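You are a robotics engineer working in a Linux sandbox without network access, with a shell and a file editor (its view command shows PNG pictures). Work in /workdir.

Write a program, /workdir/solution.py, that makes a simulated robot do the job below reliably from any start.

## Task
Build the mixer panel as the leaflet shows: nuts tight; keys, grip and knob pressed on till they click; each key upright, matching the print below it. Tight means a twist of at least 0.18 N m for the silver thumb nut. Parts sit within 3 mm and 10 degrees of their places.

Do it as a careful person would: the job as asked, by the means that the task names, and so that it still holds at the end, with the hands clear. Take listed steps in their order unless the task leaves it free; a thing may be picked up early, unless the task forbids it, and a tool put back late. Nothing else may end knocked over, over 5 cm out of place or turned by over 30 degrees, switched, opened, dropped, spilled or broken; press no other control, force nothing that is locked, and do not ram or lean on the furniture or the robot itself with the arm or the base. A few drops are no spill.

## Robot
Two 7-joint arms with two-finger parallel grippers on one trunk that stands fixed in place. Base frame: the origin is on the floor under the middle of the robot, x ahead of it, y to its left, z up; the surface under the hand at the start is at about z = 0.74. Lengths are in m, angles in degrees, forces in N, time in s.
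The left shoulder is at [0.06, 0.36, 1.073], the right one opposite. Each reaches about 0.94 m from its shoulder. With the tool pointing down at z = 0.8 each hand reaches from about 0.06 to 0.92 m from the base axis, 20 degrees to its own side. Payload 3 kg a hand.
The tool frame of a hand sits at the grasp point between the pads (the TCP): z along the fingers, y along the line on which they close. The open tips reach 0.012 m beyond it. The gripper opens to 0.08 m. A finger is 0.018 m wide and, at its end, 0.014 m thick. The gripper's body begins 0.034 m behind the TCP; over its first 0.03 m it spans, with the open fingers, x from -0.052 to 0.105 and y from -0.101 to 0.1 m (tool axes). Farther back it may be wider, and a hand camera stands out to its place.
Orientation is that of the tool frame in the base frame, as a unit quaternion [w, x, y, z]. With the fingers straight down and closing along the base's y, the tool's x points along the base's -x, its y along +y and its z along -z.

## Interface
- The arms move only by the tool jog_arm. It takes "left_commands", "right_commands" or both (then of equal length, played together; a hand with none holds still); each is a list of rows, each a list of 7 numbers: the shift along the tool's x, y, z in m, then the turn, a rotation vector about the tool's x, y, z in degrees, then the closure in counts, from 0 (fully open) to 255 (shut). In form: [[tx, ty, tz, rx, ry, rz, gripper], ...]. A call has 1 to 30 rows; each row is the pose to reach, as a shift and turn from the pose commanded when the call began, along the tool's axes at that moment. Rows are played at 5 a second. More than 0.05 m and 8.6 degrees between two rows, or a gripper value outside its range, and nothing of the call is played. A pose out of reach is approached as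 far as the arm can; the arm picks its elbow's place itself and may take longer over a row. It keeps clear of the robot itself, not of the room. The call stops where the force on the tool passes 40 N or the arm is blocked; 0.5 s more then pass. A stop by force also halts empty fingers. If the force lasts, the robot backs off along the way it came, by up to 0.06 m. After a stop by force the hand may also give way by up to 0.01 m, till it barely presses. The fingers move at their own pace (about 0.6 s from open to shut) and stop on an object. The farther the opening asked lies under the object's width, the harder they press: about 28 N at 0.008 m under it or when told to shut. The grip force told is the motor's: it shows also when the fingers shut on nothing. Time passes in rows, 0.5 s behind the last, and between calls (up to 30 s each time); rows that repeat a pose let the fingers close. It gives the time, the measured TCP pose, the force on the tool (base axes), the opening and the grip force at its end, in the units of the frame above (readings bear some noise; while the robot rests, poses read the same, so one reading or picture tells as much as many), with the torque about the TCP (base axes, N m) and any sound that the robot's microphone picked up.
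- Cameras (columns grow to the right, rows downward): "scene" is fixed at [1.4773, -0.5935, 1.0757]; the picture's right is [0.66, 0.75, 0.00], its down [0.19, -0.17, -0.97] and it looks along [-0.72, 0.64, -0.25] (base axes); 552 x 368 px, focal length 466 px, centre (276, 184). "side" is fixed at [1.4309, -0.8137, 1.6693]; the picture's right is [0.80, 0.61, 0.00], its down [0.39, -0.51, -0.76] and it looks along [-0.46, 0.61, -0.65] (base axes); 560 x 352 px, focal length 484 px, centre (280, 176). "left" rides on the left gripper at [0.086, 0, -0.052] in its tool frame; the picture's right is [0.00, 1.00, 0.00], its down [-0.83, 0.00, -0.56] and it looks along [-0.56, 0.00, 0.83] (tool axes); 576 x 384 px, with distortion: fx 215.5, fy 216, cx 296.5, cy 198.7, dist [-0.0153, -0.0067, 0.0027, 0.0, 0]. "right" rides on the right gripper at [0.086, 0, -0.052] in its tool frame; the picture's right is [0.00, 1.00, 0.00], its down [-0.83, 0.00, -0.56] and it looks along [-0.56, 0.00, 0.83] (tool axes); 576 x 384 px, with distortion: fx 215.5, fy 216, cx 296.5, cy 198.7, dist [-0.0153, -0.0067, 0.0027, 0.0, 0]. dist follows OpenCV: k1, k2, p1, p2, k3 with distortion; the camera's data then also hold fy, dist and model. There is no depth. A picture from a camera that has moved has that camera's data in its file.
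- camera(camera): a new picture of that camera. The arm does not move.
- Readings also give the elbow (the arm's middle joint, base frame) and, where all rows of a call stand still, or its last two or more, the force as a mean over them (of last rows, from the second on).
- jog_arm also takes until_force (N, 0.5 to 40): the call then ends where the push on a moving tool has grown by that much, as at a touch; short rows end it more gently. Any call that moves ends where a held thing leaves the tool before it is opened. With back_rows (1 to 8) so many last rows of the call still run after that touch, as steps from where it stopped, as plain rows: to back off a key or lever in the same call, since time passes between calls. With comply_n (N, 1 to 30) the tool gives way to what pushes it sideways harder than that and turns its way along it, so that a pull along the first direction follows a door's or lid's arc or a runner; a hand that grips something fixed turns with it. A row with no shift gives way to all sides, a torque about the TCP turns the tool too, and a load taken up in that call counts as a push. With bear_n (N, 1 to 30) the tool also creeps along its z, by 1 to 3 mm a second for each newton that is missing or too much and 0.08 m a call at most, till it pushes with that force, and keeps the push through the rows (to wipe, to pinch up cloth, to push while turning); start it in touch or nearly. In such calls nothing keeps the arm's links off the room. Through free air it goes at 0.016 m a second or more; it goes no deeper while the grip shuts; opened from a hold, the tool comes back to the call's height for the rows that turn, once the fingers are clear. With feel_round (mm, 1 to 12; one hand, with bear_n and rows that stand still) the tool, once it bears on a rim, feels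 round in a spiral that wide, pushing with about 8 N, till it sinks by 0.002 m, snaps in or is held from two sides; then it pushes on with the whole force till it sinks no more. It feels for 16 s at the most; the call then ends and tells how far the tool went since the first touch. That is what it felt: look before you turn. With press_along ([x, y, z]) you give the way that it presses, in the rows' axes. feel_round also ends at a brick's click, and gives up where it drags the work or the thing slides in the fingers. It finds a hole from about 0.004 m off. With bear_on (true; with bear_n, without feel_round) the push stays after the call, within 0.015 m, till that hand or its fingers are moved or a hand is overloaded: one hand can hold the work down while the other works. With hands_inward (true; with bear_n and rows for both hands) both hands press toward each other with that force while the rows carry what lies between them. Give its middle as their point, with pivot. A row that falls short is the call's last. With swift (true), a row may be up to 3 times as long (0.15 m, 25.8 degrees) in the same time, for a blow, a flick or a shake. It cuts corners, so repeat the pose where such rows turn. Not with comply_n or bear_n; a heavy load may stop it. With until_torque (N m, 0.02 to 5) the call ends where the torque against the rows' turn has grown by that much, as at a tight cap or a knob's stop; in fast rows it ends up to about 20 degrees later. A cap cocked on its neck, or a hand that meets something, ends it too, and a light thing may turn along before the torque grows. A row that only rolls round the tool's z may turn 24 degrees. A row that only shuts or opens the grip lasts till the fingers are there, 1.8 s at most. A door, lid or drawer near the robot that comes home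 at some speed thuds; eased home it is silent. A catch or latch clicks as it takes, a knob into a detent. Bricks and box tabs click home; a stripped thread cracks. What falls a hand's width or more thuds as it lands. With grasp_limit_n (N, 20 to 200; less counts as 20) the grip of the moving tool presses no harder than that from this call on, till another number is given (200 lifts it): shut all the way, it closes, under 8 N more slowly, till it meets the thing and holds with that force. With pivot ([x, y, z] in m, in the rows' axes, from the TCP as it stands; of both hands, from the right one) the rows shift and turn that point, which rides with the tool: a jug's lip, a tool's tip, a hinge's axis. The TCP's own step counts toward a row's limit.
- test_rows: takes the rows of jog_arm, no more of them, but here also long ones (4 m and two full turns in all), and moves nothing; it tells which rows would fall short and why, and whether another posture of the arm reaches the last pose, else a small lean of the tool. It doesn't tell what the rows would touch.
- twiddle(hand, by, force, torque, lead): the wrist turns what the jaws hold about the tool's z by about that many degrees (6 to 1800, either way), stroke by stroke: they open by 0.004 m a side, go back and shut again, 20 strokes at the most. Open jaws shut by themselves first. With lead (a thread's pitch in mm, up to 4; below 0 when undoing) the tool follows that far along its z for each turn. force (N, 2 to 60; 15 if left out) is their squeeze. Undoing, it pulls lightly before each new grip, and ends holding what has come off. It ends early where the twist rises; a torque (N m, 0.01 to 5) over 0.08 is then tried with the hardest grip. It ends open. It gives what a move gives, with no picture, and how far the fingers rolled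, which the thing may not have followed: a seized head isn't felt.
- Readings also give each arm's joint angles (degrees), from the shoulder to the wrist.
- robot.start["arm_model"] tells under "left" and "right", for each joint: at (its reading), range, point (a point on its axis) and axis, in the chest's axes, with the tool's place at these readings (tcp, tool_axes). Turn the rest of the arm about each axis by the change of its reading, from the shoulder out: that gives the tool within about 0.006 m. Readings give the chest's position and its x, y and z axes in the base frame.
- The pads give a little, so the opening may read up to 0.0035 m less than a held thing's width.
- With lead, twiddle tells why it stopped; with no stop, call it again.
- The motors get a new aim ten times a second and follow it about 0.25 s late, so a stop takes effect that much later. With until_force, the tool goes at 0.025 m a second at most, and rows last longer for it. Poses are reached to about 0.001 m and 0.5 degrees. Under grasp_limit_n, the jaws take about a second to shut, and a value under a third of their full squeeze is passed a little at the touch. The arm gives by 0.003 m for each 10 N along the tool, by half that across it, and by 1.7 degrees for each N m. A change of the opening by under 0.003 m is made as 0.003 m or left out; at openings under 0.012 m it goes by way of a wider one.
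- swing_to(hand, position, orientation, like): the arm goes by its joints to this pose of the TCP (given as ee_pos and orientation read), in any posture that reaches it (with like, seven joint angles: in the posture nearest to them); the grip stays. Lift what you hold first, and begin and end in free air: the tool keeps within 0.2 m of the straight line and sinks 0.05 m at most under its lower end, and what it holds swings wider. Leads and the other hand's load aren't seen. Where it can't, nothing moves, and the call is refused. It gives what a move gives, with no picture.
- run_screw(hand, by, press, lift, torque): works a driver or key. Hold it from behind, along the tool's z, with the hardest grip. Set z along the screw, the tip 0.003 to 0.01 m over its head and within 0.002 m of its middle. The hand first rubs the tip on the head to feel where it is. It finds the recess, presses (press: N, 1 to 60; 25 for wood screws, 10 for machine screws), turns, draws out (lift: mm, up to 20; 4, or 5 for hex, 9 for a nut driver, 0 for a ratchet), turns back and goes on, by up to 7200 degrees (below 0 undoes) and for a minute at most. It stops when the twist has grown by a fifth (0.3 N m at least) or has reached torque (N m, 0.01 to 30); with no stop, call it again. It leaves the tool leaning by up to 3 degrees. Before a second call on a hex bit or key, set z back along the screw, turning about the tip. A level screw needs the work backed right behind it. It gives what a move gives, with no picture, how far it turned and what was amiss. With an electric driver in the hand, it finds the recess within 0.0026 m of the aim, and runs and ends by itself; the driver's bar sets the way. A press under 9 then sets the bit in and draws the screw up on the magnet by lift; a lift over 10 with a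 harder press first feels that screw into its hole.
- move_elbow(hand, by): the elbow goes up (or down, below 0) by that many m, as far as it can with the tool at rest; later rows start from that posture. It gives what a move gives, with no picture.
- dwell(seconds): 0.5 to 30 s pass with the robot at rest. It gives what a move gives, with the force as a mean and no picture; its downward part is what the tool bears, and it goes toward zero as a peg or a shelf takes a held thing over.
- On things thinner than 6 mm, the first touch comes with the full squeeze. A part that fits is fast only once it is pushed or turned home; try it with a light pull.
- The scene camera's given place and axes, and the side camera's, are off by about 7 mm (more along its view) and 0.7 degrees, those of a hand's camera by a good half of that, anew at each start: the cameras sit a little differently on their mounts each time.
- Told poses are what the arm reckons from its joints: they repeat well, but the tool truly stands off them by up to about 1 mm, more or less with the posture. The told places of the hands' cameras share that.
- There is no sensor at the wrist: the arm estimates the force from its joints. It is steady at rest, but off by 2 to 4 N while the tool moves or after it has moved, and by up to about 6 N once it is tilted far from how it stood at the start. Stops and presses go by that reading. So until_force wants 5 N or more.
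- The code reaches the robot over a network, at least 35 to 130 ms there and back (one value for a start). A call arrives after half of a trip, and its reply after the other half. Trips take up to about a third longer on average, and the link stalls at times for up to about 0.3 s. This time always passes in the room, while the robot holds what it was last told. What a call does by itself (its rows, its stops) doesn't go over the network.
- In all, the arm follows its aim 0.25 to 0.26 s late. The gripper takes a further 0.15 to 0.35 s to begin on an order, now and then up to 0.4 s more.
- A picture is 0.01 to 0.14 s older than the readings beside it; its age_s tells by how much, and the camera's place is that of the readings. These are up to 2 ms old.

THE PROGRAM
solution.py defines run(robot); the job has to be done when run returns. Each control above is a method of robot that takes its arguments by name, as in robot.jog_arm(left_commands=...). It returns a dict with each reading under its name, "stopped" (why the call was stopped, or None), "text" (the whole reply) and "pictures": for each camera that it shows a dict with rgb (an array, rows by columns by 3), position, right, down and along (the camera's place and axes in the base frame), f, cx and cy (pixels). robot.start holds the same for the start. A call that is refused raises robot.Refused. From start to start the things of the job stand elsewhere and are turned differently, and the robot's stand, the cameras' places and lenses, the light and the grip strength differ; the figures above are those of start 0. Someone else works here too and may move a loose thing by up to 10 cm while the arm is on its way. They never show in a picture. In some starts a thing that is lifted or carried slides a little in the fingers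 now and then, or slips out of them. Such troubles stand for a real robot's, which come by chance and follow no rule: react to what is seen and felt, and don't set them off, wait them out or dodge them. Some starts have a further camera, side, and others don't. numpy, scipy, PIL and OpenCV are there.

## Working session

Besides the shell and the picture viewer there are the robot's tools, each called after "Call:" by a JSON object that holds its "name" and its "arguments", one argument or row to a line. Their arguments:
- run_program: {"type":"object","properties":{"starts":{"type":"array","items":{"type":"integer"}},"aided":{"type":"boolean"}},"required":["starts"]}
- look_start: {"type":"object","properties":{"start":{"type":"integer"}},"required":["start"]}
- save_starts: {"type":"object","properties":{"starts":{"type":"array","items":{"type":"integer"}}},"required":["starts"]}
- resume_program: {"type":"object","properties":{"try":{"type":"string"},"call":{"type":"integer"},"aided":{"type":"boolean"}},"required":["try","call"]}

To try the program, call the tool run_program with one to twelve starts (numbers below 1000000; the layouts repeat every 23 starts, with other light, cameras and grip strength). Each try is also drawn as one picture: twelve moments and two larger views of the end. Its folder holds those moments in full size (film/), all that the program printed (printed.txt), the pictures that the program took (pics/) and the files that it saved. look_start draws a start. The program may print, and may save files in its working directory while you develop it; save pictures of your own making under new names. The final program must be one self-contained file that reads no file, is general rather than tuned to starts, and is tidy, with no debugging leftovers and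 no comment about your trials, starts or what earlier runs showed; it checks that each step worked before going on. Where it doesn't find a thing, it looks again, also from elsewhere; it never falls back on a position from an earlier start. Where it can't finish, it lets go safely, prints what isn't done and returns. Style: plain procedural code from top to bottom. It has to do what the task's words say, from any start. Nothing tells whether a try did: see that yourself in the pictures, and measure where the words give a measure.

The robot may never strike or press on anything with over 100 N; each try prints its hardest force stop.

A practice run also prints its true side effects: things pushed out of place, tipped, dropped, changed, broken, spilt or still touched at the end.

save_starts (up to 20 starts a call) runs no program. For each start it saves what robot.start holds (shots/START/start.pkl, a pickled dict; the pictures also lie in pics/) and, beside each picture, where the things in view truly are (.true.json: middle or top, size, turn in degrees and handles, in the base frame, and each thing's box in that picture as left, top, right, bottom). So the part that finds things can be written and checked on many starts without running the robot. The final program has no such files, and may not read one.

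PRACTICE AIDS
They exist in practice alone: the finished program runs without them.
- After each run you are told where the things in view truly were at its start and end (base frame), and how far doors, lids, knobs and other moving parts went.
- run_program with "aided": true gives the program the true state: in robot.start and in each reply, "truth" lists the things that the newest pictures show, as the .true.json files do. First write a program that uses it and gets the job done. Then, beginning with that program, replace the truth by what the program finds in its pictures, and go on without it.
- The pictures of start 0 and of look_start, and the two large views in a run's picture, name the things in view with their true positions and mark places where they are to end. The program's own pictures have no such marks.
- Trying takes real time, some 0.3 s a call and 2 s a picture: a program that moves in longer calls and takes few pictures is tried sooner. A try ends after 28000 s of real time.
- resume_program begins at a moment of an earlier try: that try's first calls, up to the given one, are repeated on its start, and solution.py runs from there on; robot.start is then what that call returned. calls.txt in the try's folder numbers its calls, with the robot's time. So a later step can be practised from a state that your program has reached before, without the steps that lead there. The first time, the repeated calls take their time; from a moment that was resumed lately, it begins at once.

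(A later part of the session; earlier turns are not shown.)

```bash
cd /workdir && wc -l src/*.py && ls
```

```text
    95 src/a_head.py
   111 src/b_camera.py
   240 src/c_large.py
   151 src/d_small.py
   120 src/e_room.py
   151 src/f_arm.py
   154 src/g_robot.py
   125 src/h_survey.py
    88 src/i_inspect.py
   140 src/j_carry.py
   395 src/k_shift.py
    87 src/l_fit.py
   113 src/m_small.py
    22 src/survey_test.py
    44 src/z_dev.py
  2036 total
__pycache__
build.sh
cal1.py
corr4r.npy
dev.py
g1.py
g2.py
g4.pkl
geo.py
lg.sh
lib0.py
m1.txt
m2.txt
mock.py
pics
plot.py
runs
shots
solution.py
src
start0
t1.py
t2.py
t3.py
t4.py
t5.py
t6.py
tops.pkl
up.py
v
vis0.py
x1.py
x2.py
x3.py
x4.py
```

```bash
cd /workdir && cat src/a_head.py src/b_camera.py src/c_large.py
```

```text
"""Builds the mixer panel: board, face plate, thumb nuts, keys, knob and fader grip.

Lengths are in m and angles in degrees. A pose is a 4 x 4 matrix in the base frame. The frame of a part
has its origin under the part's middle, x along its length and y toward its back.
"""
import itertools

import cv2
import numpy as np
from scipy import ndimage
from scipy.optimize import least_squares
from scipy.spatial import KDTree
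from scipy.spatial.transform import Rotation

TABLE = 0.74
HANDS = ("left", "right")

robot_state = {}    # the link, the latest readings, and per hand: its aim, its jaws and its camera's correction
world = {}          # what has been seen: the table, the fixtures, the large parts and the small parts


class Trouble(Exception):
    """A step did not go as it should."""


# ---------------------------------------------------------------- poses

def pose_of(position, rotation=np.eye(3)):
    pose = np.eye(4)
    pose[:3, :3], pose[:3, 3] = rotation, position
    return pose


def turn(axis, degrees):
    c, s = np.cos(np.radians(degrees)), np.sin(np.radians(degrees))
    return np.array({"x": [[1, 0, 0], [0, c, -s], [0, s, c]], "y": [[c, 0, s], [0, 1, 0], [-s, 0, c]],
                     "z": [[c, -s, 0], [s, c, 0], [0, 0, 1]]}[axis], float)


def flat_pose(x, y, yaw, z=TABLE):
    return pose_of([x, y, z], turn("z", yaw))


def tool_pose(position, yaw, pitch=0.0):
    """Fingers down, the camera looking ahead along yaw. A positive pitch lifts the camera's side."""
    return pose_of(position, turn("z", yaw) @ np.diag([-1.0, 1.0, -1.0]) @ turn("y", pitch))


def apply(pose, points):
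    return np.asarray(points, float) @ pose[:3, :3].T + pose[:3, 3]


def inverse(pose):
    return pose_of(-pose[:3, :3].T @ pose[:3, 3], pose[:3, :3].T)


def shifted(pose, shift):
    return pose_of(pose[:3, 3] + shift, pose[:3, :3])


def raised(pose, height):
    return shifted(pose, [0, 0, height])


def nudged(pose, step):
    """The pose after a shift and a turn (a rotation vector, in radians) in its own axes."""
    return pose @ pose_of(step[:3], cv2.Rodrigues(np.array(step[3:6], float))[0])


def wrap(degrees, period=360.0):
    return (degrees + period / 2) % period - period / 2


def yaw_of(pose):
    return float(np.degrees(np.arctan2(-pose[0, 1], pose[1, 1])))


def tilt_of(pose):
    return float(np.degrees(np.arccos(min(1.0, abs(pose[2, 2])))))


def gap(first, second):
    """Distance and angle between two poses."""
    cosine = (np.trace(first[:3, :3].T @ second[:3, :3]) - 1) / 2
    return float(np.linalg.norm(first[:3, 3] - second[:3, 3])), float(np.degrees(np.arccos(np.clip(cosine, -1, 1))))


def unit(vector):
    return vector / (np.linalg.norm(vector, axis=-1, keepdims=True) + 1e-12)


def heading(degrees):
    return np.array([np.cos(np.radians(degrees)), np.sin(np.radians(degrees)), 0.0])


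# ---------------------------------------------------------------- pictures

CAMERA_PLACE = np.array([0.086, 0.0, -0.052])
CAMERA_AXES = turn("y", -34.0) @ np.array([[0.0, -1.0, 0.0], [1.0, 0.0, 0.0], [0.0, 0.0, 1.0]])
NOMINAL_MOUNT = pose_of(CAMERA_PLACE, CAMERA_AXES)


def project(view, points, camera=None):
    """Pixels of base-frame points."""
    camera = view["camera"] if camera is None else camera
    local = (np.asarray(points, float) - camera[:3, 3]) @ camera[:3, :3]
    depth = np.maximum(local[..., 2], 1e-3)
    x, y = local[..., 0] / depth, local[..., 1] / depth
    k1, k2, p1, p2, k3 = view["dist"]
    r2 = np.minimum(x * x + y * y, 4.5)
    radial = 1 + r2 * (k1 + r2 * (k2 + r2 * k3))
    u = x * radial + 2 * p1 * x * y + p2 * (r2 + 2 * x * x)
    v = y * radial + 2 * p2 * x * y + p1 * (r2 + 2 * y * y)
    return np.stack([u, v], -1) * view["focal"] + view["centre"]


def on_plane(view, pixels, z):
    """Where the rays of these pixels meet the level z."""
    matrix = np.array([[view["focal"][0], 0, view["centre"][0]], [0, view["focal"][1], view["centre"][1]], [0, 0, 1]])
    flat = cv2.undistortPoints(np.asarray(pixels, float).reshape(-1, 1, 2), matrix, view["dist"])[:, 0]
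    rays = np.c_[flat, np.ones(len(flat))] @ view["camera"][:3, :3].T
    origin = view["camera"][:3, 3]
    return origin + rays * ((z - origin[2]) / np.minimum(rays[:, 2], -1e-3))[:, None]


def lookup(image, pixels, outside=0.0):
    """Values of an image at pixels of any shape."""
    flat = np.clip(np.asarray(pixels, np.float32).reshape(-1, 2), -1e4, 1e4)
    padded = np.zeros((-(-len(flat) // 512) * 512, 2), np.float32)
    padded[:len(flat)] = flat
    values = cv2.remap(image, padded.reshape(-1, 512, 2), None, cv2.INTER_LINEAR, borderValue=(outside,) * 4)
    return values.reshape(len(padded), -1)[:len(flat)].reshape(np.shape(pixels)[:-1] + image.shape[2:])


def silhouette(view, points, grow=0):
    """Mask of the convex body with these corners; its edges are followed, as the lens bends them."""
    points = np.asarray(points, float)
    if len(points) <= 16:
        steps = np.linspace(0, 1, 9)[:, None, None, None]
        points = (points[:, None] * steps + points[None] * (1 - steps)).reshape(-1, 3)
    points = points[(points - view["camera"][:3, 3]) @ view["camera"][:3, 2] > 0.004]
    mask = np.zeros(view["rgb"].shape[:2], np.uint8)
    if len(points) >= 3:
        hull = cv2.convexHull(np.clip(project(view, points), -4000, 4000).round().astype(np.int32))
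        cv2.fillConvexPoly(mask, hull, 1)
        if grow:
            cv2.polylines(mask, [hull], True, 1, 2 * grow)
    return mask > 0


def corners(low, high):
    return np.array(list(itertools.product(*zip(low, high))), float)


def hand_mask(view, opening):
    """The pixels that the hand itself covers."""
    mask = silhouette(view, apply(view["tool"], corners((-0.03, -0.1, -0.08), (0.024, 0.1, -0.045))))
    for side in (-1, 1):
        def block(x, y0, y1, z0, z1):
            return corners((-x, side * (opening / 2 + y0), z0), (x, side * (opening / 2 + y1), z1))
        for piece in (block(0.0095, -0.002, 0.016, -0.011, 0.013),
                      np.vstack([block(0.0095, 0.005, 0.016, -0.011, -0.010), block(0.011, 0.012, 0.028, -0.035, -0.034)]),
                      block(0.011, 0.002, 0.028, -0.05, -0.032)):
            mask |= silhouette(view, apply(view["tool"], piece), 2 if view["calibrated"] else 12)
    return mask


def told_camera(picture):
    axes = np.array([picture["right"], picture["down"], picture["along"]], float).T
    return pose_of(picture["position"], Rotation.from_matrix(axes).as_matrix())


def make_view(picture, hand, opening, correction, told_mount=NOMINAL_MOUNT):
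    """A picture with its camera. The correction is that camera's true place in its told one, or None."""
    told = told_camera(picture)
    view = {"hand": hand, "picture": picture, "rgb": picture["rgb"], "told": told, "tool": told @ inverse(told_mount),
            "camera": told if correction is None else nudged(told, correction), "calibrated": correction is not None,
            "focal": np.array([picture["f"], picture.get("fy", picture["f"])], float),
            "centre": np.array([picture["cx"], picture["cy"]], float),
            "dist": np.array(picture.get("dist", np.zeros(5)), float),
            "smooth": cv2.GaussianBlur(picture["rgb"].astype(np.float32), (0, 0), 0.7)}
    view["free"] = (~hand_mask(view, opening)).astype(np.float32)
    view["tint"] = tint_against_table(view)
    return view


def tint_against_table(view):
    """Per pixel, in logarithms and against the table nearby: red over blue, green over blue, and brightness."""
    logs = np.log(view["smooth"] + 8)
    tint = np.stack([logs[..., 0] - logs[..., 2], logs[..., 1] - logs[..., 2], logs.mean(-1)], -1)
    small, free = tint[::4, ::4], view["free"][::4, ::4] > 0
    bluish = free & (small[..., 0] < -0.1) & (small[..., 0] > -0.75) & (small[..., 1] < 0.02) \
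        & (small[..., 1] > 0.6 * small[..., 0] - 0.03)
    known = world.setdefault("table tint", {})
    if view["hand"] not in known:
        known[view["hand"]] = np.median(small[bluish if bluish.any() else free], 0)
    usual = known[view["hand"]].copy()
    top = free & (np.abs(small[..., 0] - usual[0]) < 0.16) & (np.abs(small[..., 1] - usual[1]) < 0.08)
    if top.sum() > 200:
        usual = np.median(small[top], 0)
    top &= np.abs(small[..., 2] - usual[2]) < 0.6
    weight = cv2.GaussianBlur(top.astype(np.float32), (0, 0), 5)[..., None]
    local = (cv2.GaussianBlur(small * top[..., None], (0, 0), 5) + 0.02 * usual) / (weight + 0.02)
    return tint - cv2.resize(local.astype(np.float32), tint.shape[1::-1], interpolation=cv2.INTER_LINEAR)




# ---------------------------------------------------------------- the large parts: shapes

STUDS = [(x, y) for x in (-0.128, 0.128) for y in (-0.058, 0.058)]
KEY_PLACES = {**{f"red {n + 1}": (-0.09 + 0.032 * n, 0.004) for n in range(4)},
              **{f"green {n + 1}": (-0.09 + 0.032 * n, -0.036) for n in range(4)},
              "yellow": (0.09, -0.036), "white": (0.09, 0.004)}
KNOB_PLACE, FADER_PLACE, DISPLAY_PLACE = (0.072, 0.05), (0.048, -0.014), (-0.022, 0.05)
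HALF_SIZE = {"chassis": (0.145, 0.075), "board": (0.138, 0.068), "plate": (0.145, 0.075)}
CHIPS = [(-0.07, 0.042, 0.0094, 0.0094), (-0.03, 0.046, 0.0104, 0.0044), (0.01, 0.04, 0.0064, 0.0064)]
WALL_TOP, LINER_TOP, STUD_TOP = 0.024, 0.0085, 0.041

# Boxes that make up each part: x, y, half length, half width, top.
BLOCKS = {
    "chassis": [(0, 0, 0.1, 0.045, LINER_TOP)] + [(0, s * 0.073, 0.145, 0.002, WALL_TOP) for s in (-1, 1)]
    + [(s * 0.143, 0, 0.002, 0.075, WALL_TOP) for s in (-1, 1)] + [(*at, 0.004, 0.004, STUD_TOP) for at in STUDS],
    "board": [(0, 0, 0.138, 0.068, 0.003), (*FADER_PLACE, 0.012, 0.028, 0.026), (*FADER_PLACE, 0.006, 0.006, 0.046),
              (*KNOB_PLACE, 0.007, 0.007, 0.025)] + [(*at, 0.007, 0.007, 0.019) for at in KEY_PLACES.values()],
    "plate": [(0, 0, 0.145, 0.075, 0.003), (*DISPLAY_PLACE, 0.029, 0.012, 0.025)]}


def outline(x, y, half_x, half_y, z, step=0.005):
    """Points along a rectangle, each with the edge's direction; the inside lies to the left of it."""
    ends = np.array([[x - half_x, y - half_y, z], [x + half_x, y - half_y, z],
                     [x + half_x, y + half_y, z], [x - half_x, y + half_y, z]])
    sides = []
    for start, end in zip(ends, np.roll(ends, -1, 0)):
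        count = max(2, int(np.linalg.norm(end - start) / step))
        shares = np.arange(1, count + 1)[:, None] / (count + 1)
        sides.append(np.c_[start + shares * (end - start), np.tile(unit(end - start), (count, 1))])
    return np.vstack(sides)


def circle(x, y, radius, z, count=8):
    angles = np.arange(count) * 2 * np.pi / count
    cos, sin, zero = np.cos(angles), np.sin(angles), np.zeros(count)
    return np.c_[x + radius * cos, y + radius * sin, zero + z, -sin, cos, zero]


def edges(lines, colour):
    """Edge points, with the mix of red, green and blue that is greater inside than outside."""
    lines = np.vstack(lines)
    return np.c_[lines, np.tile(colour, (len(lines), 1))]


EDGES = {
    "chassis": np.vstack([edges([outline(0, 0, 0.1, 0.045, LINER_TOP)], (1, 0, 0))]),
    "board": np.vstack([edges([outline(0, 0, 0.138, 0.068, 0.0016)], (0, 1, -1)),
                        edges([circle(*at, 0.0037, 0.0016) for at in STUDS], (0, -1, 1)),
                        edges([outline(*chip, 0.0029, 0.004) for chip in CHIPS], (0, -1, 0))]),
    "plate": np.vstack([edges([outline(0, 0, 0.145, 0.075, 0.002)], (1, 0, 0)),
                        edges([circle(*at, 0.0035, 0.002) for at in STUDS] + [circle(*KNOB_PLACE, 0.0112, 0.002, 16)]
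                              + [outline(*at, 0.01, 0.01, 0.002) for at in KEY_PLACES.values()]
                              + [outline(*FADER_PLACE, 0.0133, 0.0293, 0.002)], (-1, 0, 0))])}


# ---------------------------------------------------------------- the map of the table

CELL = 0.005
MAP_X, MAP_Y = np.meshgrid(np.arange(0.05, 1.3, CELL), np.arange(-1.1, 1.1, CELL), indexing="ij")
COLOURS = ("table", "green", "pale", "dark", "red", "tan")


def colour_masks(view):
    """Per pixel, which of COLOURS it has."""
    red, green, light = np.moveaxis(view["tint"], -1, 0)
    neutral = (red > 0.15) & (red < 0.62) & (np.abs(green - 0.45 * red) < 0.11)
    return np.stack([(np.abs(red) < 0.13) & (np.abs(green) < 0.1) & (light > -0.9), green - 0.5 * red > 0.18,
                     neutral & (light > 0.14), neutral & (light <= 0.14), red - 1.5 * green > 0.45,
                     (red > 0.62) & (green > 0.33 * red) & (green < 0.8 * red)], -1).astype(np.float32)


def colour_map(views, z=TABLE):
    """Per colour, its share at each cell of the level z; which cells were seen, and which were seen bare."""
    points = np.stack([MAP_X, MAP_Y, np.full_like(MAP_X, z)], -1)
    total, weights, bare = 0, 0, 0
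    for view in views:
        pixels = project(view, points)
        offsets = points - view["camera"][:3, 3]
        weight = lookup(view["free"], pixels) * (offsets @ view["camera"][:3, 2] > 0.05) / (offsets ** 2).sum(-1) ** 2
        masks = colour_masks(view)
        layers = np.dstack([lookup(masks[..., :3], pixels), lookup(masks[..., 3:], pixels)])
        total, weights = total + layers * weight[..., None], weights + weight
        bare = np.maximum(bare, layers[..., 0] * (weight > 0.1))
    shares = (total / (weights[..., None] + 1e-6)).astype(np.float32)
    return dict(zip(COLOURS, np.moveaxis(shares, -1, 0)), seen=weights > 0.1, bare=bare.astype(np.float32))


def within(x, y, block, margin=0.0):
    return (np.abs(x - block[0]) < block[2] + margin) & (np.abs(y - block[1]) < block[3] + margin)


def pattern(name, x, y):
    """What a part looks like from above: pairs of a colour and its weight at each local x, y."""
    body = within(x, y, (0, 0, *HALF_SIZE[name]))
    around = within(x, y, (0, 0, *HALF_SIZE[name]), 0.02) & ~body
    switches = np.any([within(x, y, (*at, 0.009, 0.009)) for at in KEY_PLACES.values()], 0) \
        | within(x, y, (*FADER_PLACE, 0.013, 0.029)) | within(x, y, (*KNOB_PLACE, 0.009, 0.009))
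    if name == "chassis":
        liner = within(x, y, BLOCKS[name][0])
        return [("pale", 1.0 * liner - 1.0 * (body & ~liner)), ("dark", 1.0 * (body & ~liner) - 0.5 * liner - around),
                ("table", 0.5 * around)]
    if name == "board":
        return [("green", 1.0 * body - 2.0 * switches - around)]
    openings = switches | within(x, y, BLOCKS[name][1])
    return [("pale", 1.0 * body - 2.0 * openings - around), ("table", 0.5 * around)]


def best_match(shares, pattern_at, radius, allowed, yaws=range(0, 360, 4), z=TABLE):
    """The pose on the map that suits a pattern best, and its score: 1 for a perfect match."""
    steps = np.arange(-round(radius / CELL), round(radius / CELL) + 1) * CELL
    x, y = np.meshgrid(steps, steps, indexing="ij")
    best = (None, -1.0)
    for yaw in yaws:
        cos, sin = heading(yaw)[:2]
        layers = pattern_at(cos * x + sin * y, cos * y - sin * x)
        score = sum(cv2.filter2D(shares[colour], -1, weight.astype(np.float32), borderType=cv2.BORDER_CONSTANT)
                    for colour, weight in layers) / sum(weight.clip(0).sum() for _, weight in layers)
        cell = np.unravel_index(np.argmax(np.where(allowed, score, -1)), score.shape)
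        if score[cell] > best[1]:
            best = (flat_pose(MAP_X[cell], MAP_Y[cell], yaw, z), float(score[cell]))
    return best


def spot_large(name, shares, allowed):
    return best_match(shares, lambda x, y: pattern(name, x, y), 0.19, allowed)


# ---------------------------------------------------------------- the table and what else stands on it

LEAFLET_HALF, LEAFLET_TOP, LEAFLET_LEAN, BOX_TOP = (0.095, 0.21), 0.265, 0.15, 0.09


def spot_table(shares):
    """The cells of the table's top."""
    labels, count = ndimage.label(ndimage.binary_opening(shares["bare"] > 0.6, iterations=2))
    if not count:
        raise Trouble("the table is not in sight")
    cells = np.argwhere(labels == 1 + np.argmax(np.bincount(labels.ravel())[1:]))
    top = np.zeros(MAP_X.shape, np.uint8)
    box = cv2.boxPoints(cv2.minAreaRect(cells[:, ::-1].astype(np.float32)))
    return cv2.fillConvexPoly(top, box.round().astype(np.int32), 1) > 0


def spot_leaflet(shares, table):
    """The pose of the leaflet's stand, with x toward the table's middle; None where there is none."""
    def footprint(x, y):
        body = within(x, y, (0, 0, *LEAFLET_HALF))
        return [("pale", 0.5 * body), ("bare", 2.0 * within(x, y, (0, 0, *LEAFLET_HALF), 0.015) - 4.0 * body)]
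    pose, score = best_match(shares, footprint, 0.26, table, range(-90, 90, 2))
    if score < 0.4:
        return None
    middle = [MAP_X[table].mean(), MAP_Y[table].mean(), TABLE]
    return pose if apply(inverse(pose), middle)[0] > 0 else pose @ flat_pose(0, 0, 180, 0)


def spot_boxes(shares, table):
    """The corners of the bin's and the carton's footprints."""
    boxes = []
    for colour in ("red", "tan"):
        covered = ndimage.binary_closing(shares[colour] > 0.3, iterations=6) & (shares["bare"] < 0.3) & table
        labels, count = ndimage.label(ndimage.binary_opening(covered, iterations=4))
        for cells in (labels == n + 1 for n in range(count)):
            if cells.sum() * CELL ** 2 > 0.006:
                boxes.append(cv2.boxPoints(cv2.minAreaRect(np.c_[MAP_X[cells], MAP_Y[cells]].astype(np.float32))))
    return boxes


# ---------------------------------------------------------------- the large parts: exact poses

def find_edges(view, pose, model, reach):
    """For each edge point of a model: the pixel of the edge nearby, the way across it, and whether it shows."""
    pixels = project(view, apply(pose, model[:, :3]))
    along = unit(project(view, apply(pose, model[:, :3] + 1e-4 * model[:, 3:6])) - pixels)
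    across = np.c_[along[:, 1], -along[:, 0]]
    steps = np.arange(-reach - 1.5, reach + 1.6, 0.5)
    profile = sum(lookup(view["smooth"], (pixels + side * along)[:, None] + steps[:, None] * across[:, None])
                  for side in (-0.8, 0, 0.8)) / 3
    profile = np.einsum("nsc,nc->ns", profile, model[:, 6:])
    rise, steps = profile[:, 2:] - profile[:, :-2], steps[1:-1]
    peaks = (rise[:, 1:-1] >= rise[:, :-2]) & (rise[:, 1:-1] >= rise[:, 2:])
    merit = rise[:, 1:-1] * peaks * np.exp(-0.5 * (steps[1:-1] / reach) ** 2)
    rows, best = np.arange(len(model)), np.argmax(merit, 1) + 1
    before, peak, after = (rise[rows, best + k] for k in (-1, 0, 1))
    offset = steps[best] + 0.25 * np.clip((before - after) / np.minimum(before - 2 * peak + after, -1e-6), -2, 2)
    in_sight = np.all([lookup(view["free"], pixels + k * across) > 0.99 for k in (-3, 0, 3)], 0)
    return pixels + offset[:, None] * across, across, in_sight & (merit.max(1) > 0) & (peak > 3), in_sight


def fit_edges(views, model, pose, reaches=(8, 5, 3, 2, 1.5), freedom=(0, 1, 5), slack=0.01):
    """The pose that lays a model on the edges in the pictures, the share of edges met, and the pose's certainty."""
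    freedom = list(freedom)
    prior = np.diag(np.array([1, 1, 1, 0.02, 0.02, 0.02])[freedom] / slack ** 2)
    for reach in reaches:
        found = [find_edges(view, pose, model, reach) for view in views]

        def misses(at):
            return np.concatenate([((project(view, apply(at, model[shown, :3])) - pixels[shown]) * across[shown]).sum(1)
                                   for view, (pixels, across, shown, _) in zip(views, found)])
        for _ in range(3):
            miss = misses(pose)
            slopes = np.stack([(misses(nudged(pose, 1e-5 * np.eye(6)[k])) - miss) / 1e-5 for k in freedom], 1)
            weights = 1 / (1 + (miss / (reach / 5)) ** 2)
            certainty = slopes.T @ (slopes * weights[:, None]) + prior
            step = np.zeros(6)
            step[freedom] = -np.linalg.solve(certainty, slopes.T @ (weights * miss))
            pose = nudged(pose, step)
    met, lengthwise = np.abs(misses(pose)) < 0.7, np.abs(model[:, 3]) > np.abs(model[:, 4])
    shares = [met[np.concatenate([group[entry[2]] for entry in found])].sum()
              / max(sum(entry[3][group].sum() for entry in found), 0.25 * group.sum())
              for group in (np.ones(len(model), bool), lengthwise, ~lengthwise)]
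    return pose, min(shares[0], 1.5 * min(shares[1:])), certainty


def difference(first, second):
    """The step that nudges the first pose into the second."""
    step = inverse(first) @ second
    return np.r_[step[:3, 3], cv2.Rodrigues(step[:3, :3])[0].ravel()]


def solve_mount(views, name, pose):
    """A camera's true place in its told one, from several pictures of a part that lies flat on the table."""
    sightings = []
    for view in views:
        seen, share, certainty = fit_edges([view], EDGES[name], pose, (10, 8, 5, 3, 2, 1.5), range(6))
        if share > 0.5:
            relative = inverse(view["camera"]) @ seen
            lever = np.stack([difference(relative, nudged(np.eye(4), 1e-6 * k) @ relative) / 1e-6 for k in np.eye(6)], 1)
            spread = 0.09 * np.linalg.inv(certainty) + lever @ np.diag([0.0003 ** 2] * 3 + [0.001 ** 2] * 3) @ lever.T
            sightings.append((view["told"], relative, np.linalg.cholesky(np.linalg.inv(spread)).T))
    if len(sightings) < 4:
        return None

    def misses(values):
        part = nudged(pose, values[6:])
        return np.concatenate([weight @ difference(nudged(told, values[:6]) @ relative, part)
                               for told, relative, weight in sightings]
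                              + [values[:3] / 0.006, values[3:6] / 0.015, values[8:11] / [0.0004, 0.002, 0.002]])
    return least_squares(misses, np.zeros(12), loss="soft_l1", x_scale=0.001).x[:6]
```

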